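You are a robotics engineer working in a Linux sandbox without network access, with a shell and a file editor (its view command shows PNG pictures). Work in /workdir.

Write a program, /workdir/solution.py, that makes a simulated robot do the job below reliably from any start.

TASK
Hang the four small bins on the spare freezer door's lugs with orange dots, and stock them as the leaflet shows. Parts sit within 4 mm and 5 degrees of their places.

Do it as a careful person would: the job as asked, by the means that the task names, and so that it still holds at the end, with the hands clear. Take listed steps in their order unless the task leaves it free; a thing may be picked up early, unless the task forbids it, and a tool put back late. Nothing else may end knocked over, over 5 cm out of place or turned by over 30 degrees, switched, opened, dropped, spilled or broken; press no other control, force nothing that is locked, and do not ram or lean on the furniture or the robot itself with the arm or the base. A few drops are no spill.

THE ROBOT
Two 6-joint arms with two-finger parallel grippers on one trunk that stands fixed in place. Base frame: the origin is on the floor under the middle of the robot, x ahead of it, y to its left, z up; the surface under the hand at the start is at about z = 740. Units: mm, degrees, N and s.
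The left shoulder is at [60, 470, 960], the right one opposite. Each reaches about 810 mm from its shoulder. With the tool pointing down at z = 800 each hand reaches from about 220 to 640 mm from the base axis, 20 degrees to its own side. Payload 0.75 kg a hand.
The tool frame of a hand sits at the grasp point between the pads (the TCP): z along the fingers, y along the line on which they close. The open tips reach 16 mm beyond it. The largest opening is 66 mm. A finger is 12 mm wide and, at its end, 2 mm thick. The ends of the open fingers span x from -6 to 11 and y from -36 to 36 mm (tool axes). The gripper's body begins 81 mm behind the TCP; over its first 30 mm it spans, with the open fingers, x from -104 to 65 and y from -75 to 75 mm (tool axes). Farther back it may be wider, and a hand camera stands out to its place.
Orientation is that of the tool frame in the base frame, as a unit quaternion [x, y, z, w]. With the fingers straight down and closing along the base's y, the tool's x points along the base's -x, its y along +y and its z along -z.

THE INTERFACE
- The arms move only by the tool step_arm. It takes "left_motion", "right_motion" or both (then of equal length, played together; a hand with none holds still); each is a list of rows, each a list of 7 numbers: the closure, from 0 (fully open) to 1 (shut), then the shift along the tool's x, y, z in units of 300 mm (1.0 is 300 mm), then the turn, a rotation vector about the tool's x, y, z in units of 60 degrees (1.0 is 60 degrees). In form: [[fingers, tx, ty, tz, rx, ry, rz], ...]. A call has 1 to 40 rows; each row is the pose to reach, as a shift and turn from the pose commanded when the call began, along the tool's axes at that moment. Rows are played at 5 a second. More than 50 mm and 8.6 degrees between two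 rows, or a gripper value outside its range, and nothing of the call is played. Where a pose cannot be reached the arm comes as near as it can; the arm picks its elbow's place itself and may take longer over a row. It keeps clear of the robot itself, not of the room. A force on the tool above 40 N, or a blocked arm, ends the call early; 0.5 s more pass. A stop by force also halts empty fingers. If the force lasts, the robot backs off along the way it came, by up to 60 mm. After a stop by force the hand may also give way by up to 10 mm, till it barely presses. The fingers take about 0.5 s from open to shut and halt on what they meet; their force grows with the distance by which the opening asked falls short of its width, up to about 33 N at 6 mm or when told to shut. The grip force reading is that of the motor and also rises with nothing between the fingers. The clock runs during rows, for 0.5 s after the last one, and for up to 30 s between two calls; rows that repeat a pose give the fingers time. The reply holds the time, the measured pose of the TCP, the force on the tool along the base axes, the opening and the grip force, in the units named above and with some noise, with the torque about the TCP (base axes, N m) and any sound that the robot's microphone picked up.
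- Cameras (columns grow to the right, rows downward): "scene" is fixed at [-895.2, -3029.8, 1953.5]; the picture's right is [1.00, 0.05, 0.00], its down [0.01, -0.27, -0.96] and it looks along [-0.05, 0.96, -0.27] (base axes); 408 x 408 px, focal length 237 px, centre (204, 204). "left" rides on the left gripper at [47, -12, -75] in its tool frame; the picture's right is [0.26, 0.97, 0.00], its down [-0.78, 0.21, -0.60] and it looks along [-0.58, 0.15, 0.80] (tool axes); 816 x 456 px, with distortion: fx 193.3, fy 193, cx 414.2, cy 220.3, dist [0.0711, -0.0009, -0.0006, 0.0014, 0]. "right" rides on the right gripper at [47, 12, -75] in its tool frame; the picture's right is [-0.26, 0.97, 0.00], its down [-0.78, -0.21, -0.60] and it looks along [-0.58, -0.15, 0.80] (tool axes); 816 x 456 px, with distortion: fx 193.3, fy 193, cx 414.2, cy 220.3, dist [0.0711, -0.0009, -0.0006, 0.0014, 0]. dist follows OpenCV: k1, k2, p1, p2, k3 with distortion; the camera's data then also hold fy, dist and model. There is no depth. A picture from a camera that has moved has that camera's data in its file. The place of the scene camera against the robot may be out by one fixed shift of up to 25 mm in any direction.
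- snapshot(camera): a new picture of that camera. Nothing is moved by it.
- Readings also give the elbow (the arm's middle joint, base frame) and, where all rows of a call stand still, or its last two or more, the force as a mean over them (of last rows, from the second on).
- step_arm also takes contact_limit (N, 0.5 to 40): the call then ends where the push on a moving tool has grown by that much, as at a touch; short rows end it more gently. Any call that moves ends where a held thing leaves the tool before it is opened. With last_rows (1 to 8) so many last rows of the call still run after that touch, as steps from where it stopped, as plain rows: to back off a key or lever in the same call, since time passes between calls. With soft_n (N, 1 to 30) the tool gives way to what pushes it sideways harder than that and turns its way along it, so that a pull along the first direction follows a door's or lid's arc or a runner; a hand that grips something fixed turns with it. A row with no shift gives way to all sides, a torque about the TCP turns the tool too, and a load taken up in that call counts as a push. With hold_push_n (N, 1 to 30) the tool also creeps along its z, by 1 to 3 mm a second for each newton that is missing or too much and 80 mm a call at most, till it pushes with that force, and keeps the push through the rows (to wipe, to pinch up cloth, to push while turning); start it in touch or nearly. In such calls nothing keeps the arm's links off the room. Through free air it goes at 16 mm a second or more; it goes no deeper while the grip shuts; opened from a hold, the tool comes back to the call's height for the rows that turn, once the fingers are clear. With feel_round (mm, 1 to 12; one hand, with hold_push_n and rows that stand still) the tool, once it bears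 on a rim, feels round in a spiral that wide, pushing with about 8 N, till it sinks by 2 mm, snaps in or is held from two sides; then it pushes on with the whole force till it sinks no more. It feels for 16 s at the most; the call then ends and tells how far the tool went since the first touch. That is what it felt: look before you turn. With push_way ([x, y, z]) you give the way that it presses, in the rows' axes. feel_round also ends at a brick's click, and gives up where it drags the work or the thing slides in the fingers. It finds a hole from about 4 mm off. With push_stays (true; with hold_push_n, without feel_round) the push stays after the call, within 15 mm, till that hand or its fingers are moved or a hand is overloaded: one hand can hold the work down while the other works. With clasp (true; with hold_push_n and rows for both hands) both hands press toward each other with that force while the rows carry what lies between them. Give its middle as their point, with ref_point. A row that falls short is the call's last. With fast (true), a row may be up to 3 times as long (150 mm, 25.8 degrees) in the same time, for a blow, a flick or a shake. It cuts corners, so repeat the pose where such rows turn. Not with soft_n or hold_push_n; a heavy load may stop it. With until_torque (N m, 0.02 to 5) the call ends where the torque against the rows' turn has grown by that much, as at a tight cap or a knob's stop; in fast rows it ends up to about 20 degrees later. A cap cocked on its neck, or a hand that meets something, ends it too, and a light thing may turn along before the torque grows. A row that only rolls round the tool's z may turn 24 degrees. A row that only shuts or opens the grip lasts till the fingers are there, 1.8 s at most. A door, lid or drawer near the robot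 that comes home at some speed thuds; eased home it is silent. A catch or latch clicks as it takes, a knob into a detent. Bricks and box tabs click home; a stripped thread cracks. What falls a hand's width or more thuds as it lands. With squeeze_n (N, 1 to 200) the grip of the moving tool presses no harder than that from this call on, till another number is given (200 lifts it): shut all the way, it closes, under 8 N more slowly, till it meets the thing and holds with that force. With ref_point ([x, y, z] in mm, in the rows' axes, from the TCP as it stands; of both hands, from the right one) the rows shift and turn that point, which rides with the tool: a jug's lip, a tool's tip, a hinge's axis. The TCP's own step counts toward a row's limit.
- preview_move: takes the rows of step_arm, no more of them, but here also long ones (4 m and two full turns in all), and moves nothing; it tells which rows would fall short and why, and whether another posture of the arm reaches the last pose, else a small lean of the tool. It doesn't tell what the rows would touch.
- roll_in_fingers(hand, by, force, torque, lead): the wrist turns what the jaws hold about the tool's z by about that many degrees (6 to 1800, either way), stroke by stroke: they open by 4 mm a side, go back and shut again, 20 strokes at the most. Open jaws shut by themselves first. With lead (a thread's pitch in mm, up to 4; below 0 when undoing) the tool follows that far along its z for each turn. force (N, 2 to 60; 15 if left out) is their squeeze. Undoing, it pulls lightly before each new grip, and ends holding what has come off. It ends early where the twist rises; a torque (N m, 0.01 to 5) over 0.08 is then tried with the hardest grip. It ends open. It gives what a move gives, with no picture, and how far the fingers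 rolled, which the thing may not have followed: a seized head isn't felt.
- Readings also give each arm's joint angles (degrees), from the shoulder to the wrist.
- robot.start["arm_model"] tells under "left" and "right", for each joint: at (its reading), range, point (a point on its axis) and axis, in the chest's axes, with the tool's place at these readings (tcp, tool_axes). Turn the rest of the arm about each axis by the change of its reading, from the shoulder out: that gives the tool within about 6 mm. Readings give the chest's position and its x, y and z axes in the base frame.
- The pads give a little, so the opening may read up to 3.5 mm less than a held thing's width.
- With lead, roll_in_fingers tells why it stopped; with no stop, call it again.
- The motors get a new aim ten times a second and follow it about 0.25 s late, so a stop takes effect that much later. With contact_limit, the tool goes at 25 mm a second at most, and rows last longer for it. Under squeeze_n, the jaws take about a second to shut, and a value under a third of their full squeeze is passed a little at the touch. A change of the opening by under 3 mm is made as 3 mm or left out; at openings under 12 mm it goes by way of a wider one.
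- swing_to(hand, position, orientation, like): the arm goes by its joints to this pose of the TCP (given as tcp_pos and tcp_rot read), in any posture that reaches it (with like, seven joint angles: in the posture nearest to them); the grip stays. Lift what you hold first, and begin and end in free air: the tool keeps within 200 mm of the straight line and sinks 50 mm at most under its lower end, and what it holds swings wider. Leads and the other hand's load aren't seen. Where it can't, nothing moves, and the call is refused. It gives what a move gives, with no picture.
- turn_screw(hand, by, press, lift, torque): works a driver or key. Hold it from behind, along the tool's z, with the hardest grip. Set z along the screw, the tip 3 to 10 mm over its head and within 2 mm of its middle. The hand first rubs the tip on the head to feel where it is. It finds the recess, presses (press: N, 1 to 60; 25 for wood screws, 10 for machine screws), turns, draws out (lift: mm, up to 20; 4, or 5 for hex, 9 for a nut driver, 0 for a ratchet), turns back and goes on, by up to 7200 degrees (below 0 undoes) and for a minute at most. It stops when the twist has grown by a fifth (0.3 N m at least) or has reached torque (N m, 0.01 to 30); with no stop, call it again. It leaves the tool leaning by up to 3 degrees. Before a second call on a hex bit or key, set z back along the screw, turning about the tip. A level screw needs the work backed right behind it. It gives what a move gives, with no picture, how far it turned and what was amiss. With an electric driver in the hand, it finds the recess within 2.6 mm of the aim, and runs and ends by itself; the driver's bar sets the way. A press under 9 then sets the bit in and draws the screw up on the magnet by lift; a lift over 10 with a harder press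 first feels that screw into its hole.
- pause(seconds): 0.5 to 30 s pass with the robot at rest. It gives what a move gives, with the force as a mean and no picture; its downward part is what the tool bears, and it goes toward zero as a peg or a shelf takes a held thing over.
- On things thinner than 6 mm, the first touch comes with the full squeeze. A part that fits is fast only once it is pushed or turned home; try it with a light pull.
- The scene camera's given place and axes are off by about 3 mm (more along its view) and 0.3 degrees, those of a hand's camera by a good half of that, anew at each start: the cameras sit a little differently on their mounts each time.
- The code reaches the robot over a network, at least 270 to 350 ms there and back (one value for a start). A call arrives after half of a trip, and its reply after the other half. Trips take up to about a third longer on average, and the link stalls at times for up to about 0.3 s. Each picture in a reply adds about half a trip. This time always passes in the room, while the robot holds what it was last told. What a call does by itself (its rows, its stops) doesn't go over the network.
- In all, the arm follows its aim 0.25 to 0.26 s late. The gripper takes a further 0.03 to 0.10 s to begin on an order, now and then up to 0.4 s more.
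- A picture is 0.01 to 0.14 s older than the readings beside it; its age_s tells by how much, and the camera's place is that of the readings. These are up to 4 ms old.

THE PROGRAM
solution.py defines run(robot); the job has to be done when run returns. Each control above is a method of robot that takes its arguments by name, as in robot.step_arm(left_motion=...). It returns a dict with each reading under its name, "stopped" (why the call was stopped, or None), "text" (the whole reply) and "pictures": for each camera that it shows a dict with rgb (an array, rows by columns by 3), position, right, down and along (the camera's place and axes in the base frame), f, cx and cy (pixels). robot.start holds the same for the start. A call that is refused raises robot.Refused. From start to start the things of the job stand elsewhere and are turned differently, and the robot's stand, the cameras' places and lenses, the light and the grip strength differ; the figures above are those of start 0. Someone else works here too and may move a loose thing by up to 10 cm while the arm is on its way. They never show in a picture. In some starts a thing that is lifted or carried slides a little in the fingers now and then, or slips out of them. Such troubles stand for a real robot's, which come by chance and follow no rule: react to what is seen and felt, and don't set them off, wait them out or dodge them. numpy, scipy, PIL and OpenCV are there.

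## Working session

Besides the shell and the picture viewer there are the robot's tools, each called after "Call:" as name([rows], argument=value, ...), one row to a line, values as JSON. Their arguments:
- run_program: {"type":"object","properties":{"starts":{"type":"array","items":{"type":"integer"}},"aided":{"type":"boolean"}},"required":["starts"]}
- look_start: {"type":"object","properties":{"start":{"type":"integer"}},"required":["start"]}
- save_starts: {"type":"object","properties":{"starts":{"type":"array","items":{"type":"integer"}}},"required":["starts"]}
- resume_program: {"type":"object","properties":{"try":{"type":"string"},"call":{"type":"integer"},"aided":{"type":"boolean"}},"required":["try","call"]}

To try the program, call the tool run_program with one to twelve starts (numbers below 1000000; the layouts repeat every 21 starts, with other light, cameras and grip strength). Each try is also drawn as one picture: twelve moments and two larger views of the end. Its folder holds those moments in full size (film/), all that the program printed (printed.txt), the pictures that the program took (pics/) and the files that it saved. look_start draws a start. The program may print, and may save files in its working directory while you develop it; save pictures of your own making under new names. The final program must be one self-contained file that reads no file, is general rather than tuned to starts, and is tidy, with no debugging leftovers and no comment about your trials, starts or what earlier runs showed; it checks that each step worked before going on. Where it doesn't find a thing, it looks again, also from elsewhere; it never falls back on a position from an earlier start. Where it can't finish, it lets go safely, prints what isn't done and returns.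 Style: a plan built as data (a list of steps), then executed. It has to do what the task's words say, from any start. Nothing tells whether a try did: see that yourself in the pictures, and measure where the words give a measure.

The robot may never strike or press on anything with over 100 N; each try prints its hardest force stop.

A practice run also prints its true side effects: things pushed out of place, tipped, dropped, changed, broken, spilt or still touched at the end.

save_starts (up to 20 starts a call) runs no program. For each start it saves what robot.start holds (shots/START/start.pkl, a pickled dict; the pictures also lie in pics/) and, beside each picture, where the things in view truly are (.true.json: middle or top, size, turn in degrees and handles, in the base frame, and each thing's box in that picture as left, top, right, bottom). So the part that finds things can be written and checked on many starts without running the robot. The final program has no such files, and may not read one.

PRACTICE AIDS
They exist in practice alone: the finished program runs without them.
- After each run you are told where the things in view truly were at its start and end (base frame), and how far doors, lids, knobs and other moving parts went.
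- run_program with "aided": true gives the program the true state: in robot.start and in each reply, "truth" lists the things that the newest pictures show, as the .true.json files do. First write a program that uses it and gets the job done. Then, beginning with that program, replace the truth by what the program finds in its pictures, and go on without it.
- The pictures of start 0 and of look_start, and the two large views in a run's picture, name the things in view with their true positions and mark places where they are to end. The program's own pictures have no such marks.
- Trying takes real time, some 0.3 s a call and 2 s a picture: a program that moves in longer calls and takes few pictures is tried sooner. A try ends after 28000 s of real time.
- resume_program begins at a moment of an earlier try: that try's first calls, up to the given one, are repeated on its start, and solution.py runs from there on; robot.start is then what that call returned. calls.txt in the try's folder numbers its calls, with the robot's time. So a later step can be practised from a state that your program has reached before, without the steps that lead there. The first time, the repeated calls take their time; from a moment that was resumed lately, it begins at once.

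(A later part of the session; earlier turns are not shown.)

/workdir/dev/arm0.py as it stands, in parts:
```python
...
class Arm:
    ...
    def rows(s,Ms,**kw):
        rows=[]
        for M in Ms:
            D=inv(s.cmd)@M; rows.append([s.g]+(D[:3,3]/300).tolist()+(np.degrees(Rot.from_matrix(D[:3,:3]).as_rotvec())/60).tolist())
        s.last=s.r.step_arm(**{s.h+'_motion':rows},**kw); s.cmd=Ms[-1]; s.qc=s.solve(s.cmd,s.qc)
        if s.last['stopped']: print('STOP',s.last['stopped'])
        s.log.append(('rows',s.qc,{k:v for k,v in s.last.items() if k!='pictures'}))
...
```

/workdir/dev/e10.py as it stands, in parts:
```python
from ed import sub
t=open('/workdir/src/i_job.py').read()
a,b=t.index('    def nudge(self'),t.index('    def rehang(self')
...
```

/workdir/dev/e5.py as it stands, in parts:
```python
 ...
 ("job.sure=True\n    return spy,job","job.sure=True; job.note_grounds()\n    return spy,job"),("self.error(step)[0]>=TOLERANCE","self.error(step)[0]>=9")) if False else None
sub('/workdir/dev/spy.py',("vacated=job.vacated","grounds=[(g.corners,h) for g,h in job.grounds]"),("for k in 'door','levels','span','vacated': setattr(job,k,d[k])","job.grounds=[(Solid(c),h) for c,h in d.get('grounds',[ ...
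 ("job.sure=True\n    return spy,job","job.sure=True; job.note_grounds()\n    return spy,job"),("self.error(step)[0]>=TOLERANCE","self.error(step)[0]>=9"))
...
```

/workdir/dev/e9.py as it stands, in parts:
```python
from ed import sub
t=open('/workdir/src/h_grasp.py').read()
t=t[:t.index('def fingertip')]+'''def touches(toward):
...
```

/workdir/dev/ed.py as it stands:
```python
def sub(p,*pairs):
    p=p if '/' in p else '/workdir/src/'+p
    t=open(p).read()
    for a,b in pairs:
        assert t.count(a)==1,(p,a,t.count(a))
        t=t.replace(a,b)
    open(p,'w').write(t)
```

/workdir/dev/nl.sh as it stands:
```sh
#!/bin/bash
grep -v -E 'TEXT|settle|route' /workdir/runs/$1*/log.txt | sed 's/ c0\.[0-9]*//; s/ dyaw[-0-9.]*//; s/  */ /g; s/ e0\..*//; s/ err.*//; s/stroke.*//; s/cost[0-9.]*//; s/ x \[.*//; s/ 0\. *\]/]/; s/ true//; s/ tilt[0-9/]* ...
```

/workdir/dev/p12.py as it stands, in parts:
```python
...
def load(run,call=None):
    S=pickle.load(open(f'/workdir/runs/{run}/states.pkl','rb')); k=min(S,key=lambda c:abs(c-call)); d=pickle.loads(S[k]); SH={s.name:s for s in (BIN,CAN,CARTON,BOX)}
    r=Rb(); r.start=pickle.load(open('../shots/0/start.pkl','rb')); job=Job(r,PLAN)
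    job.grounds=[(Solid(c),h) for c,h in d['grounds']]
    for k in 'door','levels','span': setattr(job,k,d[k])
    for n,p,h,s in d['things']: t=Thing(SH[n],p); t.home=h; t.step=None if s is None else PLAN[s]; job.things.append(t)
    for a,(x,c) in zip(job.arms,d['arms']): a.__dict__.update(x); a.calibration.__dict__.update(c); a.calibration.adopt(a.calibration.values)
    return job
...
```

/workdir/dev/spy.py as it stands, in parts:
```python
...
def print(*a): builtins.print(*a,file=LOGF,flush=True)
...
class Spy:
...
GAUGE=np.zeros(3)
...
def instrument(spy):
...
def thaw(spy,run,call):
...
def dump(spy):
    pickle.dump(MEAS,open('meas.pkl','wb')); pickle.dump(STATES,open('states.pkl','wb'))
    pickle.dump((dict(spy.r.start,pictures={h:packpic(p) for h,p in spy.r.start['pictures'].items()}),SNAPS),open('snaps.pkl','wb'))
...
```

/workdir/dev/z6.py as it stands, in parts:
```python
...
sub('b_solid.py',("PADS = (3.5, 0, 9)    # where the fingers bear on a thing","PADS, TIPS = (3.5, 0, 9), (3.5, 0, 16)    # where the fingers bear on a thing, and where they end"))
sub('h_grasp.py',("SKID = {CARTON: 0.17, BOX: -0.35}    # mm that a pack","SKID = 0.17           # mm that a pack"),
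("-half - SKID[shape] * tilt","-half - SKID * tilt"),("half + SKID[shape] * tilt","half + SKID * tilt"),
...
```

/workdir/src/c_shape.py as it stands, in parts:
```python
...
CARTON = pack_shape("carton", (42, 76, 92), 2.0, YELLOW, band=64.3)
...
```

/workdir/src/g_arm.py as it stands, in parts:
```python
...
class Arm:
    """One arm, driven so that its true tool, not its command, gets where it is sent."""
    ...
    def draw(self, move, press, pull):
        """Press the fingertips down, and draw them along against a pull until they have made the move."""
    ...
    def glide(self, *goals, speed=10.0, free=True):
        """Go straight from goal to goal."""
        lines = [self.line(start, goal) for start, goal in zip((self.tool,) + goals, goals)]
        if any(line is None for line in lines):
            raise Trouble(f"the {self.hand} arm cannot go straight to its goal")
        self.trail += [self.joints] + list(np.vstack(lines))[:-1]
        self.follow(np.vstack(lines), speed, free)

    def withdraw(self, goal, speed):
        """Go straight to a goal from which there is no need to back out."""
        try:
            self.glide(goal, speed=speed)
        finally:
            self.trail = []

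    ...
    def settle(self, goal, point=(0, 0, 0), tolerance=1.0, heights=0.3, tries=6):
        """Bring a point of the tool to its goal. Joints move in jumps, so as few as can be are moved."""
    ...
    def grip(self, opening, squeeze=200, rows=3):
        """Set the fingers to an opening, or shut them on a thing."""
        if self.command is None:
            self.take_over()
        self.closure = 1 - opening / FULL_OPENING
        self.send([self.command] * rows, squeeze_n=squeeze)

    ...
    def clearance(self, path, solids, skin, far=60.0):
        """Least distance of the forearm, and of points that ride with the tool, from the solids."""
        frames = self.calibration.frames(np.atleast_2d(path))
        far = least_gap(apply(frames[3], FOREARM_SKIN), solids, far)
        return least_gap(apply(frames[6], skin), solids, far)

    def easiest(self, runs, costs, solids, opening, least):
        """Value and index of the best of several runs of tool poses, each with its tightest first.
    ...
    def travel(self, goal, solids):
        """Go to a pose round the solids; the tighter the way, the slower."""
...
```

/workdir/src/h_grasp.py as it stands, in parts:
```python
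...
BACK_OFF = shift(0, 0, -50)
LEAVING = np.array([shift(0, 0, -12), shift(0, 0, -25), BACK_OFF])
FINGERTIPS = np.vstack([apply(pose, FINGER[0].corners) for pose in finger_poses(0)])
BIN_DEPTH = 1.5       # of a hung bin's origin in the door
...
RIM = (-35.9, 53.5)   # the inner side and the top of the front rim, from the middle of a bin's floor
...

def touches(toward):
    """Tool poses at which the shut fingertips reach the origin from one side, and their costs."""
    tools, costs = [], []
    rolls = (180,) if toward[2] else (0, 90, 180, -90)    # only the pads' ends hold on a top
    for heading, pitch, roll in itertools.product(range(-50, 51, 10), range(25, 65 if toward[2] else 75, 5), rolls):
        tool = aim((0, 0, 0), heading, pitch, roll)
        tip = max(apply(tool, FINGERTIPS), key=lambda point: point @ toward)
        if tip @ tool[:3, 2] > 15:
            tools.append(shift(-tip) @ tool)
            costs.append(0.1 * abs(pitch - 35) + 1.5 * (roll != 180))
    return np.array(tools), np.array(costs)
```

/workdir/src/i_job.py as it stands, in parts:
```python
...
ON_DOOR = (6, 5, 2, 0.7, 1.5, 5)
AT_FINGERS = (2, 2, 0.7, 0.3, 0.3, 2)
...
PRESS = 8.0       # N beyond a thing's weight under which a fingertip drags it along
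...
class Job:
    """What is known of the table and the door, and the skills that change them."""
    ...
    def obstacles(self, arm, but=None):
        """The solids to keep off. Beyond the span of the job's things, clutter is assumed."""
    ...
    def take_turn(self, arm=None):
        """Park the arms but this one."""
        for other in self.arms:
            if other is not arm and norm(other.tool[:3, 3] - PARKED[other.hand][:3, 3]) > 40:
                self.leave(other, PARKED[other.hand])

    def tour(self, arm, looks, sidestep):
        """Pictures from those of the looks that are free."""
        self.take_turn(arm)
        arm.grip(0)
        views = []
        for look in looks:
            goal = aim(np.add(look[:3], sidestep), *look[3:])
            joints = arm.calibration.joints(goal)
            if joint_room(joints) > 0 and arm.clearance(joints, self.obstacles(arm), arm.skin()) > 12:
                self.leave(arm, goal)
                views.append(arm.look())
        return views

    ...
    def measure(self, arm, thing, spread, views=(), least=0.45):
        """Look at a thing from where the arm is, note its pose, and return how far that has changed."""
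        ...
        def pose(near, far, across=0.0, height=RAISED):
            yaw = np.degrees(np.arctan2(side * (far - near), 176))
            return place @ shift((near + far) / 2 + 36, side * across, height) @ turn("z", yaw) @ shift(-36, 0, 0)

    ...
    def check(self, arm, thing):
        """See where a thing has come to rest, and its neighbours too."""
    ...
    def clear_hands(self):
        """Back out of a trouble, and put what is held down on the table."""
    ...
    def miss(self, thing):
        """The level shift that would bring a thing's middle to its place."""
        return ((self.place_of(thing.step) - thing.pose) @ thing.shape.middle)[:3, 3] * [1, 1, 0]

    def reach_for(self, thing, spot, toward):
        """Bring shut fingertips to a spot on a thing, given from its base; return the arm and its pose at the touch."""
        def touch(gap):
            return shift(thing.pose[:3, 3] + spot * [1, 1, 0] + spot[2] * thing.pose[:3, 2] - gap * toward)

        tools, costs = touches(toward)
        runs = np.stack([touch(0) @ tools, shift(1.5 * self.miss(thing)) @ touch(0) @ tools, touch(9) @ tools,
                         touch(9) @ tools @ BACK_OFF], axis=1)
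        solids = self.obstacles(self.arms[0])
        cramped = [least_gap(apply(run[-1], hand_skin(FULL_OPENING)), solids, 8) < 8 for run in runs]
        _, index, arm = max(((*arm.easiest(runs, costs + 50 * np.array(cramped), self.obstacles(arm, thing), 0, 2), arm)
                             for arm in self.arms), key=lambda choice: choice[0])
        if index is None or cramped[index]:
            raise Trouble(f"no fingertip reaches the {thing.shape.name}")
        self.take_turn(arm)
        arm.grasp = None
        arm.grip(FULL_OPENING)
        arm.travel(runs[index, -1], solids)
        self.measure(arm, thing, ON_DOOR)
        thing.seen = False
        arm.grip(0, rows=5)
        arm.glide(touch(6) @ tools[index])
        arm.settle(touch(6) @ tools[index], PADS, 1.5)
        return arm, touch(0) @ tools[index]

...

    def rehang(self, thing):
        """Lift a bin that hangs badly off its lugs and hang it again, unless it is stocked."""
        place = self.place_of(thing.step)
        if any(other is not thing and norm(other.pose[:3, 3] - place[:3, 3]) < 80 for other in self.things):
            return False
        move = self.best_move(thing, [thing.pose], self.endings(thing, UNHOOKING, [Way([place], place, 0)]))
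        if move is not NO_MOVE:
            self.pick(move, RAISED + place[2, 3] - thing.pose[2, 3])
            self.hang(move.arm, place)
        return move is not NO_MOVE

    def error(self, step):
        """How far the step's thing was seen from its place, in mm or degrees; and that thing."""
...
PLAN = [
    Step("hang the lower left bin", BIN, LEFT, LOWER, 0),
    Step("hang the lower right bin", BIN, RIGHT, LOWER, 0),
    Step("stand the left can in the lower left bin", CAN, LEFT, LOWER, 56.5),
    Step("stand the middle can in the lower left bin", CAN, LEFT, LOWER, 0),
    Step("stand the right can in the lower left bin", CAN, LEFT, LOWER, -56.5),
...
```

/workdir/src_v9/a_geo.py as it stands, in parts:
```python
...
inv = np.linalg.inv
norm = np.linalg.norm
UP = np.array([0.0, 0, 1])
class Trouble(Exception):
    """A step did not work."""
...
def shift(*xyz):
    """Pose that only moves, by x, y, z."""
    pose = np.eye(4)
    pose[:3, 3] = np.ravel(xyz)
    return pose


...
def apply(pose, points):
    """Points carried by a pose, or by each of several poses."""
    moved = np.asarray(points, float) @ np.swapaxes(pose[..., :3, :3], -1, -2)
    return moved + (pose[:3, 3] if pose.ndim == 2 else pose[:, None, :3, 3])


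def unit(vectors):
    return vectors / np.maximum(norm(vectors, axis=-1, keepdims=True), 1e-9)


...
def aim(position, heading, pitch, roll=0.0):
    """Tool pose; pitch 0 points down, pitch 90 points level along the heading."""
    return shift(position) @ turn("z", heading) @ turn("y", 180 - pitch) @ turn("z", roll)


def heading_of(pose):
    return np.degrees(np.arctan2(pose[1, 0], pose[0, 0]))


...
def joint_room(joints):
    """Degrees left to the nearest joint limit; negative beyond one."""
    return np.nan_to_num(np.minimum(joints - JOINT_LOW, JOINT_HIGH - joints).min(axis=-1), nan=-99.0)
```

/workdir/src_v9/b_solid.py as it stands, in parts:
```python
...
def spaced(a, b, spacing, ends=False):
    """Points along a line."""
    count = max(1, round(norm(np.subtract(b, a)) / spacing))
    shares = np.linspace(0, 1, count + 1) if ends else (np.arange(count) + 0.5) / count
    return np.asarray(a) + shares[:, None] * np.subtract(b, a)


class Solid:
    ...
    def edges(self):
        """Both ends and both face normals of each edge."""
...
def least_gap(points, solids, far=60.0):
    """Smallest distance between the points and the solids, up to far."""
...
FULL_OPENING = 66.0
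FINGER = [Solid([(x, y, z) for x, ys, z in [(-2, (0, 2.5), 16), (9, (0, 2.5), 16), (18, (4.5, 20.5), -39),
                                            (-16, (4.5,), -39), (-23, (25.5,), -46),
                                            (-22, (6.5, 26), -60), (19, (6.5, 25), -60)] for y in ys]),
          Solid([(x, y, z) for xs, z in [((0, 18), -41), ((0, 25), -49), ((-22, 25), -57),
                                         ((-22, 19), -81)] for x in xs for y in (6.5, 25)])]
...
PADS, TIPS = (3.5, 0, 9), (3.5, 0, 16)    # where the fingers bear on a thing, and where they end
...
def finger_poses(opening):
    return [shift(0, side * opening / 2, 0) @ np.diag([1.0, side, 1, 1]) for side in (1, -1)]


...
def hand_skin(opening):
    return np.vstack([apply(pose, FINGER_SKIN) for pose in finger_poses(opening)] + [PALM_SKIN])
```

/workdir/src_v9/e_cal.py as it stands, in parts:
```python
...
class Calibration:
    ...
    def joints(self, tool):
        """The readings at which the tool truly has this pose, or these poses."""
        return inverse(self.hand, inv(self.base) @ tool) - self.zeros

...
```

View /workdir/pics/m.png

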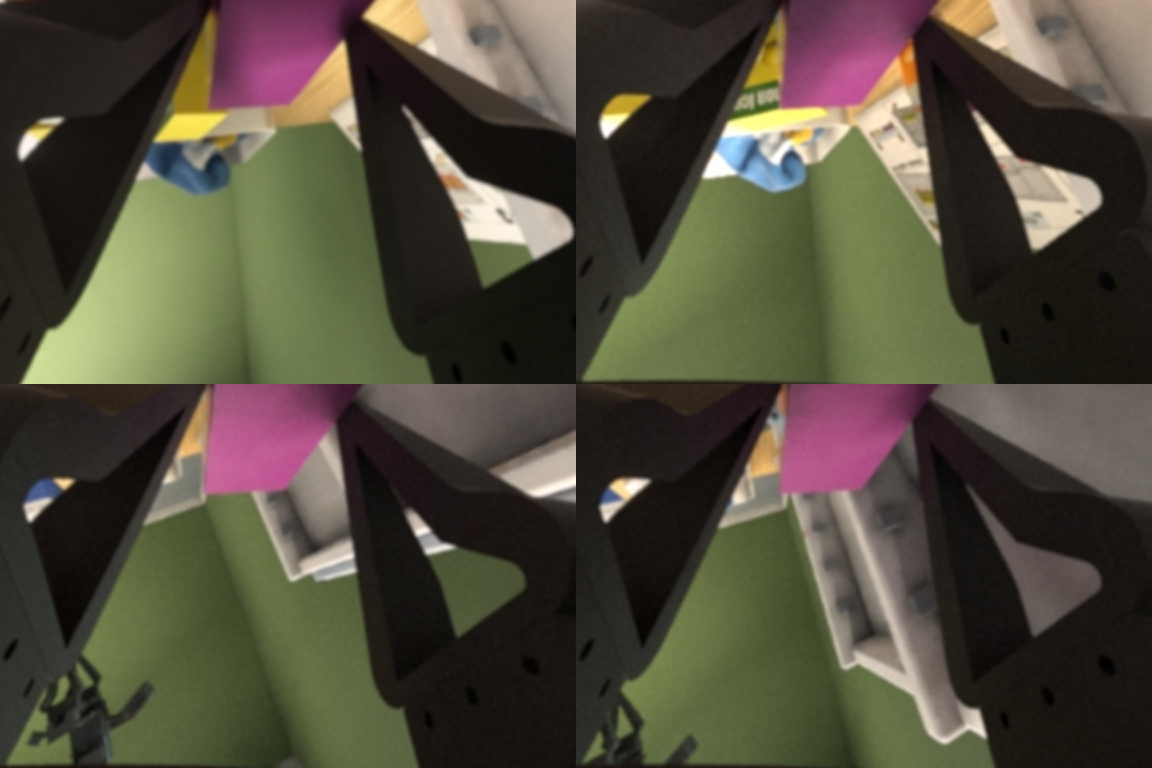

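```bash
cd /workdir; grep -E '^##|shove|=>' runs/038_start17/log.txt | sed 's/stroke.*//; s/want.*//; s/  */ /g' | tr '\n' '|' | sed 's/|##/\n##/g' | cut -c1-170; echo; grep -E '^##|shove|=>|draw|^# |down|^To' runs/039_start3/log.txt | sed 's/stroke.*//; s/want.*//; s/  */ /g; s/ x \[.*//; s/ shove//; s/ err.*//; s/calls//' | tr '\n' '|' | sed 's/|#/\n#/g' | cut -c1-420
```

```text
## carton 6 (0, -3) 
## carton 6 (3, 0) | shove left v6.5 cost2.5 z [ 0.7 -0.4 -0.6] x [ 0.6 -0.3 0.8] | shove right v6.7 cost2.2 z [ 0.7 0.2 -0.7] x [0.7 0.2 0.7] | => left [ 1.8 -0.2 0. ] y
## carton 6 (-4, 0) 
## carton 5 (-3, 0) | shove left v6.4 cost2.2 z [ 0.7 -0.1 -0.7] x [ 0.7 -0.1 0.7] | => left [-0.9 -1.8 -0. ] yaw0.8 t47
## carton 5 (0, -3) | shove left v6.8 cost2.2 z [ 0.7 0. -0.7] x [0.7 0. 0.7] | => left [ 1.1 -3.1 -0. ] yaw1.1 t30
## carton 5 (3, 3) | shove left v7.0 cost2.0 z [ 0.6 0. -0.8] x [0.8 0. 0.6] | shove right v5.1 cost3.2 z [ 0.8 0.5 -0.4] x [0.4 0.2 0.9] | => left [-1.6 2.7 0. ] yaw-1.4
## can 2 (0, -3) | shove left v7.2 cost1.8 z [ 0.4 0.4 -0.8] x [0.6 0.5 0.6] | => left [ 1. -1.8 0. ] yaw0.0 t34
## can 2 (0, 3) | shove left v7.8 cost1.2 z [ 0.4 0. -0.9] x [0.9 0. 0.4] | => left [ 1.9 -0.1 -0. ] yaw0.0 t41
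## can 3 (-3, 0) | shove left v7.2 cost1.5 z [ 0.5 0. -0.9] x [0.9 0. 0.5] 
## can 3 (3, 0) | shove left v6.8 cost1.8 z [ 0.6 0. -0.8] x [0.8 0. 0.6] | => left [-0.7 1. -0. ] yaw0.0 t25
## can 4 (-3, 2) | shove left v6.8 cost2.0 z [ 0.5 -0.4 -0.8] x [ 0.6 -0.5 0.6] |

# hang the lower right bin t0 call0
# stand the left carton in the lower right bin t70 call25| 56 set_down true[615. 45. 903.] yaw0 tilt16/9|To stand the left carton in the lower right bin: the right arm cannot go straight to its goal.| 120 set_down true[614. 47. 891.] yaw0 tilt12/7| down true[614. 46. 889.] yaw0 tilt12/7| left v12.0 cost0.0 z [ 0.5 -0.2 -0.8]| right v7.3 cost2.0 z [ 0.7 0.4 -0.6]| left v10.5 cost1.5 z [ 0.7 -0.3 -0.6]| right v8.4 cost
# stand the right carton in the lower right bin t705 call258| 278 set_down true[615. -35. 896.] yaw0 tilt14/7| down true[617. -34. 892.] yaw0 tilt15/8| left v6.7 cost2.5 z [ 0.8 -0.4 -0.5]| right v10.0 cost2.0 z [ 0.8 0.1 -0.6]| draw [-3.7 0. -0. ] press11 3 made [-7.5 2.5 -0.7]| left v5.4 cost2.5 z [ 0.8 -0.4 -0.5]| right v10.0 cost2.0 z [ 0.8 0.1 -0.6]| draw [-6.2 1.4 -0. ] press12 3 made [-10.5 6.4 -1.2]| left v5.
## carton 6 (0, -3) | left v8.8 cost2.0 z [ 0.7 -0.4 -0.6]| right v10.5 cost1.5 z [ 0.7 0.3 -0.6]| draw [ 0.3 -3.7 0. ] press11 3 made [ 2.5 -4.6 0.5]| => left [ 0.4 -2.7 -0. ] yaw0.3 t37| left v9.2 cost2.0 z [ 0.7 -0.4 -0.6]| right v10.5 cost1.5 z [ 0.7 0.3 -0.6]| draw [ 0.8 -6.2 -0. ] press12 3 made [ 2.5 -9. -1.1]| => left [ 0.9 -2.4 -0. ] yaw0.2 t69| left v9.5 cost2.0 z [ 0.7 -0.4 -0.6]| right v10.7 cost1.0 z [ 0
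## carton 6 (0, 3) | left v6.9 cost2.5 z [ 0.6 -0.7 -0.5]| right v10.0 cost2.0 z [ 0.8 0.1 -0.6]| draw [0. 3.9 0. ] press11 3 made [-2.9 4. -0.6]| => left [ 0.6 3.3 -0. ] yaw-0.1 t34| left v7.9 cost2.5 z [ 0.6 -0.7 -0.5]| right v10.5 cost1.5 z [ 0.8 0.1 -0.6]| draw [ 1.4 6.8 -0. ] press12 3 made [-1.2 10.1 -0.7]| => left [ 1.2 3.5 -0. ] yaw-0.1 t69| left v7.7 cost2.5 z [ 0.6 -0.7 -0.5]| right v10.5 cost1.5 z [ 0.8 0.
## carton 6 (5, 0) | left v7.4 cost2.0 z [ 0.7 -0.4 -0.6]| right v11.5 cost0.0 z [ 0.5 0.2 -0.8]| => left [ 2.1 -1.5 0. ] yaw-1.1 t28| left v6.8 cost2.0 z [ 0.7 -0.4 -0.6]| right v11.9 cost0.0 z [ 0.5 0.2 -0.8]| => left [ 1.3 -1.3 0. ] yaw-1.0 t51
## carton 6 (-5, 0) | left v-51.7 cost52.5 z [ 0.6 -0.7 -0.5]| right v9.7 cost2.0 z [ 0.8 0.1 -0.6]| draw [-5.6 0.1 0. ] press11 3 made [-8.3 3.7 -2.7]| => left [-4.7 -0. -0. ] yaw-1.1 t34| left v1.9 cost2.5 z [ 0.8 -0.4 -0.5]| right v9.8 cost2.0 z [ 0.8 0.1 -0.6]| draw [-8.2 0.1 -0. ] press12 3 made [-10.9 3.3 -2.7]| => left [-4.8 0. -0. ] yaw-1.2 t67| left v1.7 cost2.5 z [ 0.8 -0.4 -0.5]| right v9.7 cost2.0 z [ 0.8
## carton 5 (0, 3) | left v11.0 cost1.0 z [ 0.7 -0.2 -0.7]| right v8.0 cost2.5 z [ 0.8 0.4 -0.5]| draw [-0.2 3.8 0. ] press11 8 made [ 1.7 4.5 -1.6]| => left [-2.6 1.3 -0. ] yaw0.1 t65| left v10.5 cost1.5 z [ 0.8 -0.1 -0.6]| right v2.9 cost2.5 z [ 0.8 0.4 -0.5]| draw [-4.4 2.3 -0. ] press12 3 made [-6.7 -1.3 0.4]| => left [-2.4 1.5 0. ] yaw0.2 t100| left v10.5 cost1.5 z [ 0.8 -0.1 -0.6]| right v3.3 cost2.5 z [ 0.8 0.
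## carton 5 (0, -3) | left v10.5 cost1.5 z [ 0.8 -0.1 -0.6]| right v3.3 cost2.5 z [ 0.6 0.7 -0.5]| draw [-0. -4.4 0. ] press11 3 made [-2.2 -8.8 -0.6]| => left [ 0.4 -3.5 -0. ] yaw0.1 t32| left v10.5 cost1.5 z [ 0.8 -0.1 -0.6]| right v4.7 cost2.5 z [ 0.6 0.7 -0.5]| draw [ 0.6 -7. -0. ] press12 3 made [-2.4 -9.3 -1.9]| => left [ 0.5 -3.6 -0. ] yaw0.1 t65| left v10.5 cost1.5 z [ 0.8 -0.1 -0.6]| right v5.1 cost2.5 z [ 0
## carton 5 (4, 0) | left v12.0 cost0.0 z [ 0.5 -0.2 -0.8]| right v6.7 cost2.0 z [ 0.7 0.4 -0.6]| => left [-0.2 1. 0. ] yaw1.2 t33
## carton 5 (-4, 0) | left v10.0 cost2.0 z [ 0.8 -0.1 -0.6]| draw [-4.8 0.2 0. ] press11 3 made [-7.8 -5.6 -0. ]| => left [-3.9 0.1 -0. ] yaw1.2 t35| left v10.0 cost2.0 z [ 0.8 -0.1 -0.6]| draw [-7. 0.1 -0. ] press12 3 made [-10.9 -2.4 -5.8]| => left [-3.4 -0.1 -0. ] yaw1.1 t67| left v10.0 cost2.0 z [ 0.8 -0.1 -0.6]| draw [-8.7 -0.4 -0. ] press13 3 made [-11.8 -7.3 -0.7]| => left [-3.8 0.1 0. ] yaw1.2 t106
## inspect|
```

```bash
cd /workdir/dev; cat > /tmp/e2.py <<'EOF'
import sys,re; sys.path.insert(0,'/workdir/dev')
from ed import sub
p='/workdir/src/h_grasp.py'; t=open(p).read()
t=t[:t.index('def touches(')]+'''def shoves(toward, depth):
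    """Tool poses, with costs, at which shut fingertips that reach so deep under the origin bear on it from one side."""
    for heading, pitch, roll in itertools.product(range(-50, 51, 10), range(25, 75, 5), (0, 90, 180, -90)):
        tool = aim((0, 0, 0), heading, pitch, roll)
        points = apply(tool, FINGERTIPS)
        lowest = points[points[:, 2].argmin()]
        below = points[points[:, 2] < lowest[2] + depth]
        touch = below[(below @ toward).argmax()]
        slant = (touch - lowest) @ toward
        if slant < 3 * min(depth, 4) and lowest @ tool[:3, 2] > 15:
            yield shift(-touch[0], -touch[1], -lowest[2] - depth) @ tool, 0.04 * pitch + 0.4 * slant + (roll != 180)


def presses():
    """Tool poses, with costs, at which the pads' ends bear on the origin from above. A flatter finger would slip."""
    for heading, pitch in itertools.product(range(-50, 51, 10), (25, 30, 35, 40)):
        yield aim((0, 0, 0), heading, pitch, 180) @ shift(2, 0, -16), 0.2 * max(pitch - 30, 0)
'''
open(p,'w').write(t)
sub('h_grasp.py',("FINGERTIPS = np.vstack([apply(pose, FINGER[0].corners) for pose in finger_poses(0)])",
"FINGERTIPS = np.vstack([apply(pose, spaced(a, b, 0.5, ends=True))\n                        for pose in finger_poses(0) for a, b, _, _ in FINGER[0].edges()])"))
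p='/workdir/src/i_job.py'; t=open(p).read()
a,b=t.index('    def reach_for('),t.index('    def rehang(')
t=t[:a]+'''    def reach_for(self, thing, spot, touches, away):
        """Bring shut fingertips to a spot beside the middle of a thing's top; return the arm and its pose there."""
        def at_spot():
            return shift(apply(thing.pose, thing.shape.size * UP) + spot)

        tools, costs = map(np.array, zip(*touches))
        solids, touching = self.obstacles(self.arms[0]), at_spot() @ tools
        runs = np.stack([touching, shift(1.5 * self.miss(thing)) @ touching, shift(away) @ touching,
                         shift(away) @ touching @ BACK_OFF], axis=1)
        free = [least_gap(apply(run[-1], hand_skin(FULL_OPENING)), solids, 8) >= 8 for run in runs]
        _, index, arm = max(((*arm.easiest(runs[free], costs[free], self.obstacles(arm, thing), 0, 1), arm)
                             for arm in self.arms), key=lambda choice: choice[0])
        if index is None:
            raise Trouble(f"no fingertip reaches the {thing.shape.name}")
        self.take_turn(arm)
        arm.grasp = None
        arm.grip(FULL_OPENING)
        arm.travel(runs[free][index, -1], solids)
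        self.measure(arm, thing, ON_DOOR)
        goal, thing.seen = at_spot() @ tools[free][index], False
        arm.grip(0, rows=5)
        arm.glide(shift(away) @ goal)
        arm.settle(shift(away) @ goal, TIPS, 1.2, heights=0.7)
        arm.glide(goal, speed=3, free=False)
        return arm, goal

    def shove(self, thing, way):
        """Push a thing along: inward low on its front, else by the edge of its top."""
        toward, reach = way, thing.shape.size[0] / 2
        if thing.shape.symmetry:
            axis = abs(way @ thing.pose[:3, :2]).argmax()
            toward = unit(thing.pose[:3, axis] * [1, 1, 0]) * np.sign(way @ thing.pose[:3, axis])
            reach = thing.shape.size[axis] / 2
        depth = thing.shape.size[2] - RIM[1] - 12 if toward[0] > 0.7 else 4
        away = -6 * toward if toward[0] > 0.7 else 9 * UP - toward
        arm, goal = self.reach_for(thing, -reach * toward, shoves(toward, depth), away)
        for _ in range(5):
            left = self.miss(thing) @ toward
            if left > 1:
                goal = shift(0.7 * left * toward) @ goal
                arm.glide(goal, speed=3, free=False)
                self.measure(arm, thing, AT_FINGERS)
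                thing.seen = False
        return arm, away

    def drag(self, thing, way):
        """Draw a thing along under the fingertips."""
        arm, _ = self.reach_for(thing, -12 * way - UP, presses(), 7 * UP)
        move, press = self.miss(thing), PRESS + thing.shape.weight + min(thing.nudges, 4)
        if move @ way > 1.5:
            arm.draw(move + thing.slack * way, press, 0.2 * (press + thing.shape.weight))
            thing.pose = shift(0.7 * move) @ thing.pose
        return arm, 7 * UP

    def nudge(self, thing):
        """Move goods that stand off their place. Cartons are too low for the pads to reach their tops."""
        way = unit(self.miss(thing))
        thing.nudges += 1
        arm, away = (self.shove if way[0] > 0.7 or thing.shape is CARTON else self.drag)(thing, way)
        arm.glide(shift(1.4 * away) @ arm.tool, speed=4)
        arm.withdraw(arm.tool @ BACK_OFF, 10)
        arm.grip(FULL_OPENING, rows=5)
        self.check(arm, thing)
        thing.slack = np.clip(thing.slack + min(self.miss(thing) @ way, 2.5), 0, 5)

'''+t[b:]
open(p,'w').write(t)
EOF
python3 /tmp/e2.py; cat > p14.py <<'EOF'
from p12 import *
class Stop(Exception): pass
for run,call,I in (('037_start17',487,(2,3,4,5,6)),('037_start2',400,(4,5,6)),('037_start0',587,(4,5,6)),('037_start5',733,(9,)),('037_start7',800,(9,))):
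    job=load(run,call); print(run)
    for i in I:
        th=job.error(PLAN[i])[1]
        if not th: continue
        p0=th.pose.copy(); out=[]
        for o in ((-3,0),(-6,0),(-10,0),(4,0),(0,3),(0,-3)):
            th.pose=p0; th.pose=shift(job.miss(th)-[*o,0])@p0
            res=[]
            def tt(arm=None): res.append(arm.hand[0]); raise Stop
            job.take_turn=tt
            e0=Arm.easiest; vals=[]
            def ee(self,runs,costs,*a):
                r=e0(self,runs,costs,*a)
                if r[1] is not None:
                    T=runs[r[1],0]; p=np.degrees(np.arccos(-T[2,2])); h=np.degrees(np.arctan2(T[1,2],T[0,2]))
                    vals.append((r[0],self.clearance(self.calibration.joints(runs[r[1]]),a[0],hand_skin(0),12),p,h,heading_of(inv(aim((0,0,0),h,p))@T)))
                return r
            Arm.easiest=ee
            try: job.nudge(th)
            except Stop: out.append(f'{res[0]} v%.0f r%.0f p%.0f h%.0f o%.0f'%max(vals))
            except Trouble: out.append(f'NONE')
            Arm.easiest=e0
        th.pose=p0; print(i,' | '.join(out))
EOF
time python3 p14.py
```

```text
037_start17
2 l v10 r12 p40 h30 o180 | l v8 r10 p40 h30 o180 | l v4 r6 p40 h30 o180 | l v6 r10 p45 h-50 o-90 | l v10 r10 p25 h0 o180 | l v10 r12 p40 h40 o180
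3 l v12 r12 p30 h0 o180 | l v11 r12 p35 h0 o180 | l v11 r12 p35 h0 o180 | l v6 r10 p35 h-50 o90 | l v11 r11 p30 h-10 o180 | l v11 r11 p30 h20 o180
4 l v6 r8 p40 h-40 o180 | l v3 r5 p40 h-40 o180 | l v-3 r2 p40 h-10 o180 | l v7 r11 p35 h-50 o90 | l v8 r11 p40 h-40 o180 | l v9 r9 p25 h0 o180
5 l v-5 r5 p50 h-10 o-90 | l v-13 r2 p50 h-10 o-90 | NONE | l v8 r12 p40 h-40 o-90 | NONE | l v0 r4 p50 h-20 o180
6 NONE | NONE | NONE | r v8 r12 p45 h50 o90 | r v1 r5 p50 h20 o180 | NONE
037_start2
4 l v6 r8 p40 h-40 o180 | l v3 r5 p40 h-40 o180 | l v-3 r4 p40 h-20 o180 | l v6 r10 p35 h-50 o90 | l v9 r11 p40 h-40 o180 | l v9 r9 p30 h0 o180
5 NONE | NONE | NONE | l v8 r12 p40 h-40 o-90 | NONE | l v1 r4 p50 h-20 o180
6 NONE | NONE | NONE | r v8 r11 p45 h50 o90 | r v-1 r4 p50 h20 o180 | NONE
037_start0
4 l v6 r8 p40 h-40 o180 | l v3 r5 p40 h-40 o180 | l v-2 r2 p40 h-10 o180 | l v8 r12 p35 h-50 o90 | l v9 r11 p40 h-40 o180 | l v9 r9 p25 h0 o180
5 NONE | NONE | NONE | l v7 r11 p45 h-50 o-90 | NONE | l v1 r5 p50 h-20 o180
6 NONE | NONE | NONE | r v8 r11 p45 h50 o90 | r v1 r4 p50 h20 o180 | NONE
037_start5
9 l v6 r8 p40 h0 o180 | l v2 r5 p40 h0 o180 | l v-5 r2 p40 h0 o180 | l v7 r11 p35 h-50 o90 | l v10 r12 p40 h0 o180 | l v10 r12 p40 h0 o180
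037_start7
9 l v5 r7 p40 h0 o180 | l v2 r4 p40 h0 o180 | l v-4 r2 p40 h0 o180 | l v5 r8 p35 h-50 o90 | l v10 r12 p40 h0 o180 | l v10 r12 p40 h0 o180
real	0m14.139s
user	0m13.589s
sys	0m0.155s
```

```bash
cd /workdir/dev; cat > p15.py <<'EOF'
from p12 import *
for run,call in (('037_start2',400),):
    job=load(run,call)
    for i,arm in (5,0),(6,1):
        arm=job.arms[arm]; th=job.error(PLAN[i])[1]; th.pose=shift(job.miss(th)+[4,0,0])@th.pose; tw=np.array([-1.,0,0]); sol=job.obstacles(arm,th); rows=[]
        for depth in (3,):
          for heading,pitch,roll in itertools.product(range(-50,51,10),range(35,70,5),(0,90,180,-90)):
            tool=aim((0,0,0),heading,pitch,roll); P=apply(tool,FINGERTIPS); lo=P[P[:,2].argmin()]; B=P[P[:,2]<lo[2]+depth]; t=B[(B@tw).argmax()]; sl=(t-lo)@tw
            T=shift(apply(th.pose,(0,0,92))+[21,0,0])@shift(-t[0],-t[1],-lo[2]-depth)@tool
            j=arm.calibration.joints(np.array([T,shift(0,0,8)@T]))
            if np.isnan(j).any() or j[:,2].min()<22 or joint_room(j).min()<0: continue
            r=arm.clearance(j,sol,hand_skin(0),12)
            if r>-1: rows.append((np.degrees(np.arctan2(depth,sl)),r,j[:,2].min(),heading,pitch,roll,least_gap(apply(shift(0,0,8)@T@BACK_OFF,hand_skin(66)),sol,20)))
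        print(i); [print('  a%.0f room%.1f j3 %.0f h%d p%d r%d open%.0f'%r) for r in sorted(rows)[::-1][:12]]
EOF
python3 p15.py
```

```text
5
  a23 room6.7 j3 37 h-10 p55 r0 open6
  a21 room6.2 j3 23 h0 p60 r0 open16
  a20 room3.4 j3 45 h-20 p55 r0 open-0
  a20 room4.4 j3 27 h-10 p50 r180 open4
  a19 room5.9 j3 45 h-10 p60 r0 open8
  a19 room0.2 j3 38 h-20 p50 r180 open-2
  a18 room6.0 j3 30 h-10 p50 r-90 open14
  a18 room2.6 j3 24 h-20 p45 r-90 open5
  a17 room5.6 j3 52 h-20 p60 r0 open-1
  a16 room1.1 j3 55 h-30 p60 r0 open-8
  a16 room4.4 j3 28 h0 p65 r0 open18
  a15 room2.5 j3 38 h-10 p55 r180 open5
6
  a25 room6.0 j3 32 h10 p55 r0 open6
  a25 room4.2 j3 42 h20 p55 r0 open-1
  a21 room2.3 j3 53 h30 p60 r0 open-8
  a21 room5.2 j3 41 h10 p60 r0 open7
  a21 room4.9 j3 50 h20 p60 r0 open-1
  a19 room-0.5 j3 35 h20 p50 r180 open-3
  a18 room4.8 j3 24 h10 p50 r90 open13
  a16 room3.7 j3 32 h0 p65 r0 open13
  a15 room1.9 j3 34 h10 p55 r180 open5
  a15 room2.9 j3 47 h10 p65 r0 open7
  a15 room-0.5 j3 36 h20 p50 r90 open8
  a15 room2.6 j3 54 h20 p65 r0 open-1
```

```bash
cd /workdir/dev; cat > /tmp/e3.py <<'EOF'
import sys,re; sys.path.insert(0,'/workdir/dev')
from ed import sub
sub('h_grasp.py',("""        slant = (touch - lowest) @ toward
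        if slant < 3 * min(depth, 4) and lowest @ tool[:3, 2] > 15:
            yield shift(-touch[0], -touch[1], -lowest[2] - depth) @ tool, 0.04 * pitch + 0.4 * slant + (roll != 180)
""","""        slant = (touch - lowest) @ toward / depth
        if slant < 2.9 and lowest @ tool[:3, 2] > 15:
            yield (shift(-touch[0], -touch[1], -lowest[2] - depth) @ tool,
                   0.05 * pitch + 0.03 * abs(heading) + 1.5 * slant ** 2 + (roll != 180))
"""))
sub('i_job.py',("solids, 8) >= 8 for run in runs]","solids) > 4 for run in runs]"),
("""        arm.grip(FULL_OPENING)
        arm.travel(runs[free][index, -1], solids)
""","""        arm.grip(0)
        arm.travel(runs[free][index, -1], solids)
        arm.grip(FULL_OPENING, rows=5)
"""),
("shift(1.5 * self.miss(thing)) @ touching","shift(self.miss(thing)) @ touching"),
("if toward[0] > 0.7 else 4\n","if toward[0] > 0.7 else 3.5\n"),
("else 9 * UP - toward","else 8 * UP"))
EOF
python3 /tmp/e3.py; time python3 p14.py | grep -v '^[2349]'
cat > ex15.py <<'EOF'
def run(robot):
    t=robot.start['t']; spy=Spy(robot); instrument(spy)
    job=thaw(spy,'037_start17',487); L=((6,(4,0)),(6,(-4,0)),(5,(5,0)),(5,(-5,0)),(5,(0,-3)),(6,(0,-3)),(6,(0,3)),(4,(-3,0)),(3,(-3,0)))
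    want=[None]; m0=Job.miss
    Job.miss=lambda self,th: (want[0]-apply(th.pose,th.shape.middle[:3,3]))*[1,1,0]
    for i,o in L:
        try:
            th=job.error(PLAN[i])[1]; a=apply(th.pose,th.shape.middle[:3,3]); want[0]=a+[*o,0]; t0=spy.t; th.nudges=0; th.slack=1.0
            print('## ',th.shape.name,i,o,'want',want[0]-GAUGE)
            for k in range(2):
                job.nudge(th); print('   => left',job.miss(th),f'yaw{heading_of(th.pose):.1f} t{spy.t-t0:.0f}')
                if norm(job.miss(th))<2: break
        except Exception: print(traceback.format_exc()[-200:]); job.clear_hands()
    print('end',spy.t); dump(spy)
EOF
./mk.sh base.py spy.py ex15.py
```

```text
037_start17
5 l v-5 r6 p50 h-10 o0 | l v-15 r2 p60 h0 o0 | NONE | l v10 r12 p40 h0 o180 | NONE | l v-0 r4 p50 h-20 o180
6 r v-14 r5 p60 h10 o-0 | r v-22 r2 p60 h10 o-0 | NONE | r v9 r12 p45 h10 o180 | r v1 r5 p60 h20 o180 | NONE
037_start2
5 l v-6 r7 p55 h-10 o0 | l v-11 r4 p55 h-10 o0 | NONE | l v9 r12 p45 h0 o180 | NONE | l v0 r5 p55 h-20 o180
6 r v-8 r6 p55 h10 o-0 | r v-17 r2 p60 h10 o-0 | NONE | r v9 r11 p40 h10 o180 | r v-1 r4 p50 h20 o180 | NONE
037_start0
5 l v-7 r7 p55 h-10 o0 | NONE | NONE | l v8 r11 p40 h-10 o180 | NONE | l v0 r5 p50 h-20 o180
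6 r v-8 r7 p55 h10 o-0 | r v-16 r2 p60 h10 o-0 | NONE | r v9 r11 p40 h10 o180 | r v-0 r4 p50 h20 o180 | NONE
037_start5
037_start7
real	0m15.521s
user	0m14.781s
sys	0m0.079s
```

Call:
resume_program(try="037_start17", call=487, aided=true)

```text
start 17: the program ran to its end; ended at 1802 s after 197 calls; force stops 0; side effects: none; picture: runs/040_start17/film.png
truly, at the start (base frame, mm): small door bin middle [397.0, 451.0, 774.0], turned -90.0 degrees; small door bin middle [397.0, 239.0, 774.0], turned -90.0 degrees; small door bin middle [503.0, 451.0, 774.0], turned -90.0 degrees; small door bin middle [503.0, 239.0, 774.0], turned -90.0 degrees; peach nectar can middle [399.0, 35.0, 793.0], turned -110.0 degrees; peach nectar can middle [399.0, -49.0, 793.0], turned -85.0 degrees; peach nectar can middle [399.0, -133.0, 793.0], turned -60.0 degrees; lemon ice carton middle [427.0, -227.0, 790.0], turned -60.0 degrees; lemon ice carton middle [462.0, -307.0, 786.0], turned 180.0 degrees; freeze pop box middle [499.0, -35.0, 793.0], turned -88.0 degrees; blue t-shirt middle [490.0, -495.0, 779.0], its own corners (two of the hem, then the upper outer ends) [[409.0, -490.0, 746.0], [485.0, -472.0, 745.0], [506.0, -593.0, 745.0], [429.0, -422.0, 747.0]], the middle of its top edge [582.0, -548.0, 746.0], 17% lying open; white tub middle [481.0, -505.0, 777.0], turned -90.0 degrees
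truly, at the end (base frame, mm): small door bin middle [397.0, 451.0, 774.0], turned -90.0 degrees; small door bin middle [627.0, 8.0, 867.0], turned -90.0 degrees; small door bin middle [503.0, 451.0, 774.0], turned -90.0 degrees; small door bin middle [627.0, 222.0, 822.0], turned -90.0 degrees; peach nectar can middle [627.0, 279.0, 845.0], turned -54.0 degrees; peach nectar can middle [625.0, 222.0, 845.0], turned -44.0 degrees; peach nectar can middle [626.0, 166.0, 845.0], turned -30.0 degrees; lemon ice carton middle [624.0, 50.0, 887.0], turned -91.0 degrees; lemon ice carton middle [625.0, -26.0, 887.0], turned 89.0 degrees; freeze pop box middle [499.0, -35.0, 793.0], turned -88.0 degrees; spare freezer door middle [685.0, 116.0, 981.0], turned -90.0 degrees; bin tray middle [451.0, 345.0, 747.0], turned -90.0 degrees; blue t-shirt middle [490.0, -495.0, 779.0], its own corners (two of the hem, then the upper outer ends) [[409.0, -490.0, 746.0], [485.0, -472.0, 745.0], [506.0, -593.0, 745.0], [429.0, -422.0, 747.0]], the middle of its top edge [582.0, -548.0, 746.0], 17% lying open; white tub middle [481.0, -505.0, 777.0], turned -90.0 degrees; stock tray middle [451.0, -105.0, 747.0], turned -90.0 degrees
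```

```bash
cd /workdir; grep -v -E 'TEXT|settle|route|-nb|shove' runs/040*/log.txt | sed 's/ c0\.[0-9]*//; s/ dyaw[-0-9.]*//; s/  */ /g; s/ e0\..*//; s/ err.*//; s/ 0\. *\]/]/; s/ true//; s/ tilt[0-9/]*//; s/^ [0-9]* reach_for/at/; s/^ [0-9]* //; s/\[ /[/g; s/ 8[48][0-9]\.\]/]/; s/want.*//' | tr '\n' '|' | sed 's/|##/\n##/g'; echo; grep -E '^ [0-9]+ shove' runs/040*/log.txt | sed 's/ c0\.[0-9]*//; s/  */ /g' | cut -c1-120
```

```text
## carton 6 (4, 0) |at[627. -30.] yaw0|check[631. -30.] yaw-3| => left [1.1 -1.] yaw-3.1 t1353
## carton 6 (-4, 0) |at[631. -30.] yaw-3|check[631. -30.] yaw-3| => left [-4.1 0. -0. ] yaw-3.1 t66|at[631. -30.] yaw-3|check[626. -31.] yaw-5| => left [1. 1.5 -0. ] yaw-5.6 t114
## carton 5 (5, 0) |at[628. 50.] yaw0|check[632. 50.] yaw1| => left [0.5 -1.6] yaw1.2 t63
## carton 5 (-5, 0) |at[632. 50.] yaw1|check[626. 52.] yaw2| => left [0.1 -1. -0. ] yaw1.8 t49
## carton 5 (0, -3) |at[626. 52.] yaw2|check[626. 47.] yaw2| => left [-0.2 0.4] yaw1.7 t46
## carton 6 (0, -3) |^^^^^^^^^^^^^^^^^^^^^^^^^^^^^^^^^^^| File "solution.py", line 1614, in reach_for| raise Trouble(f"no fingertip reaches the {thing.shape.name}")|<run_path>.Trouble: no fingertip reaches the carton|
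## carton 6 (0, 3) |at[625. -31.] yaw-5|check[626. -26.] yaw-1| => left [0.4 -0.7] yaw-1.3 t63
## can 4 (-3, 0) |at[628. 165.] yaw60| draw [-3.4 -1.2] press11 calls3 made [-3.3 0.1 -1. ]|check[626. 166.] yaw60| => left [0.2 -1.9] yaw-0.0 t54
## can 3 (-3, 0) |at[629. 222.] yaw46| draw [-3.8 -0.4] press11 calls3 made [-4. -0.2 0.2]|check[625. 222.] yaw46| => left [1.1 -0.8] yaw0.0 t60|end 1801.4|
 499 shove true[627. -30. 887.] yaw0 tilt2/1 err[0.4 0.2 0. ] dyaw-0.3 tilt2.0 e0.72 n109 op0.0 d1.0
 501 shove true[628. -30. 887.] yaw-1 tilt2/1 err[0.2 0.6 0. ] dyaw-0.3 tilt2.0 e0.71 n108 op0.0 d0.9
 503 shove true[631. -30. 887.] yaw-3 tilt1/1 err[0.4 1. 0.1] dyaw0.2 tilt1.6 e0.73 n106 op0.0 d3.2
 522 shove true[631. -30. 887.] yaw-3 tilt2/2 err[1.4 1.1 1.6] dyaw-0.2 tilt2.5 e0.64 n60 op0.0 d1.5
 524 shove true[631. -30. 887.] yaw-3 tilt2/1 err[1.1 0.7 1. ] dyaw-0.1 tilt2.6 e0.67 n64 op0.0 d0.7
 526 shove true[631. -30. 887.] yaw-3 tilt2/2 err[0.9 0.7 1.3] dyaw-0.1 tilt2.6 e0.75 n68 op0.0 d0.3
 528 shove true[631. -30. 887.] yaw-3 tilt2/2 err[0.7 0.7 1.1] dyaw-0.1 tilt2.6 e0.73 n70 op0.0 d0.2
 530 shove true[631. -30. 887.] yaw-3 tilt2/1 err[0.7 0.6 0.7] dyaw-0.1 tilt2.6 e0.69 n72 op0.0 d0.4
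 545 shove true[631. -30. 887.] yaw-3 tilt2/1 err[1.2 0.6 1. ] dyaw-0.4 tilt2.6 e0.63 n60 op0.0 d1.5
 547 shove true[630. -30. 886.] yaw-3 tilt2/1 err[1.4 0.1 1.5] dyaw-0.4 tilt2.7 e0.65 n62 op0.0 d1.1
 549 shove true[627. -31. 886.] yaw-5 tilt2/2 err[1.5 0.4 1.5] dyaw0.3 tilt2.7 e0.64 n64 op0.0 d2.9
 551 shove true[627. -31. 887.] yaw-5 tilt2/1 err[0.7 0.5 1.3] dyaw0.3 tilt2.6 e0.65 n64 op0.0 d1.1
 553 shove true[626. -31. 886.] yaw-5 tilt2/2 err[1.4 0.1 0.9] dyaw-0.2 tilt2.8 e0.69 n66 op0.0 d1.4
 572 shove true[628. 50. 887.] yaw0 tilt2/1 err[ 0.9 1.5 -0.5] dyaw0.1 tilt1.9 e0.92 n58 op0.0 d1.2
 574 shove true[630. 50. 887.] yaw1 tilt2/1 err[-0.2 1. -0.4] dyaw-0.5 tilt1.9 e0.91 n58 op0.0 d1.1
 576 shove true[630. 50. 887.] yaw1 tilt2/1 err[ 0.3 1.5 -0.3] dyaw-0.3 tilt2.0 e0.91 n58 op0.0 d0.7
 578 shove true[632. 50. 887.] yaw1 tilt1/2 err[ 0.4 1. -0. ] dyaw0.1 tilt1.9 e0.92 n58 op0.0 d2.2
 592 shove true[629. 51. 887.] yaw1 tilt2/1 err[-0.1 -0.1 -0.2] dyaw0.7 tilt2.3 e0.73 n80 op0.0 d3.0
 594 shove true[629. 51. 886.] yaw1 tilt2/1 err[ 0.3 -0.2 0.4] dyaw0.5 tilt2.4 e0.75 n70 op0.0 d0.6
 596 shove true[627. 51. 886.] yaw1 tilt2/2 err[0.8 0.4 0.1] dyaw0.5 tilt2.5 e0.70 n72 op0.0 d1.7
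 598 shove true[626. 52. 887.] yaw2 tilt2/1 err[ 0.8 -0.2 -0. ] dyaw-0.2 tilt2.3 e0.69 n72 op0.0 d1.3
 611 shove true[626. 51. 887.] yaw2 tilt2/1 err[0.9 2. 0.2] dyaw-0.2 tilt2.2 e0.89 n42 op0.0 d0.4
 613 shove true[626. 50. 887.] yaw2 tilt2/1 err[0.6 2.7 0.1] dyaw-0.1 tilt2.1 e0.88 n42 op0.0 d0.4
 615 shove true[626. 50. 887.] yaw2 tilt2/1 err[0.6 1.7 0.2] dyaw0.1 tilt2.2 e0.85 n40 op0.0 d1.0
 617 shove true[626. 47. 887.] yaw2 tilt2/1 err[0.4 2.2 0.2] dyaw-0.0 tilt2.2 e0.87 n40 op0.0 d2.5
 634 shove true[625. -31. 887.] yaw-5 tilt2/1 err[ 0.4 0.2 -0.2] dyaw-0.3 tilt2.3 e0.85 n44 op0.0 d0.3
 636 shove true[625. -31. 887.] yaw-5 tilt2/1 err[ 0.2 0.8 -0.1] dyaw0.3 tilt2.4 e0.86 n42 op0.0 d0.7
 638 shove true[626. -29. 887.] yaw-4 tilt2/1 err[-0.5 0.3 0.2] dyaw0.4 tilt2.5 e0.84 n41 op0.0 d1.5
 640 shove true[626. -27. 887.] yaw-2 tilt2/1 err[-0.5 -0.5 0.3] dyaw-0.3 tilt2.5 e0.82 n36 op0.0 d1.3
 642 shove true[626. -26. 887.] yaw-1 tilt2/1 err[-0.7 -0.2 0.4] dyaw-0.4 tilt2.5 e0.86 n30 op0.0 d1.3
```

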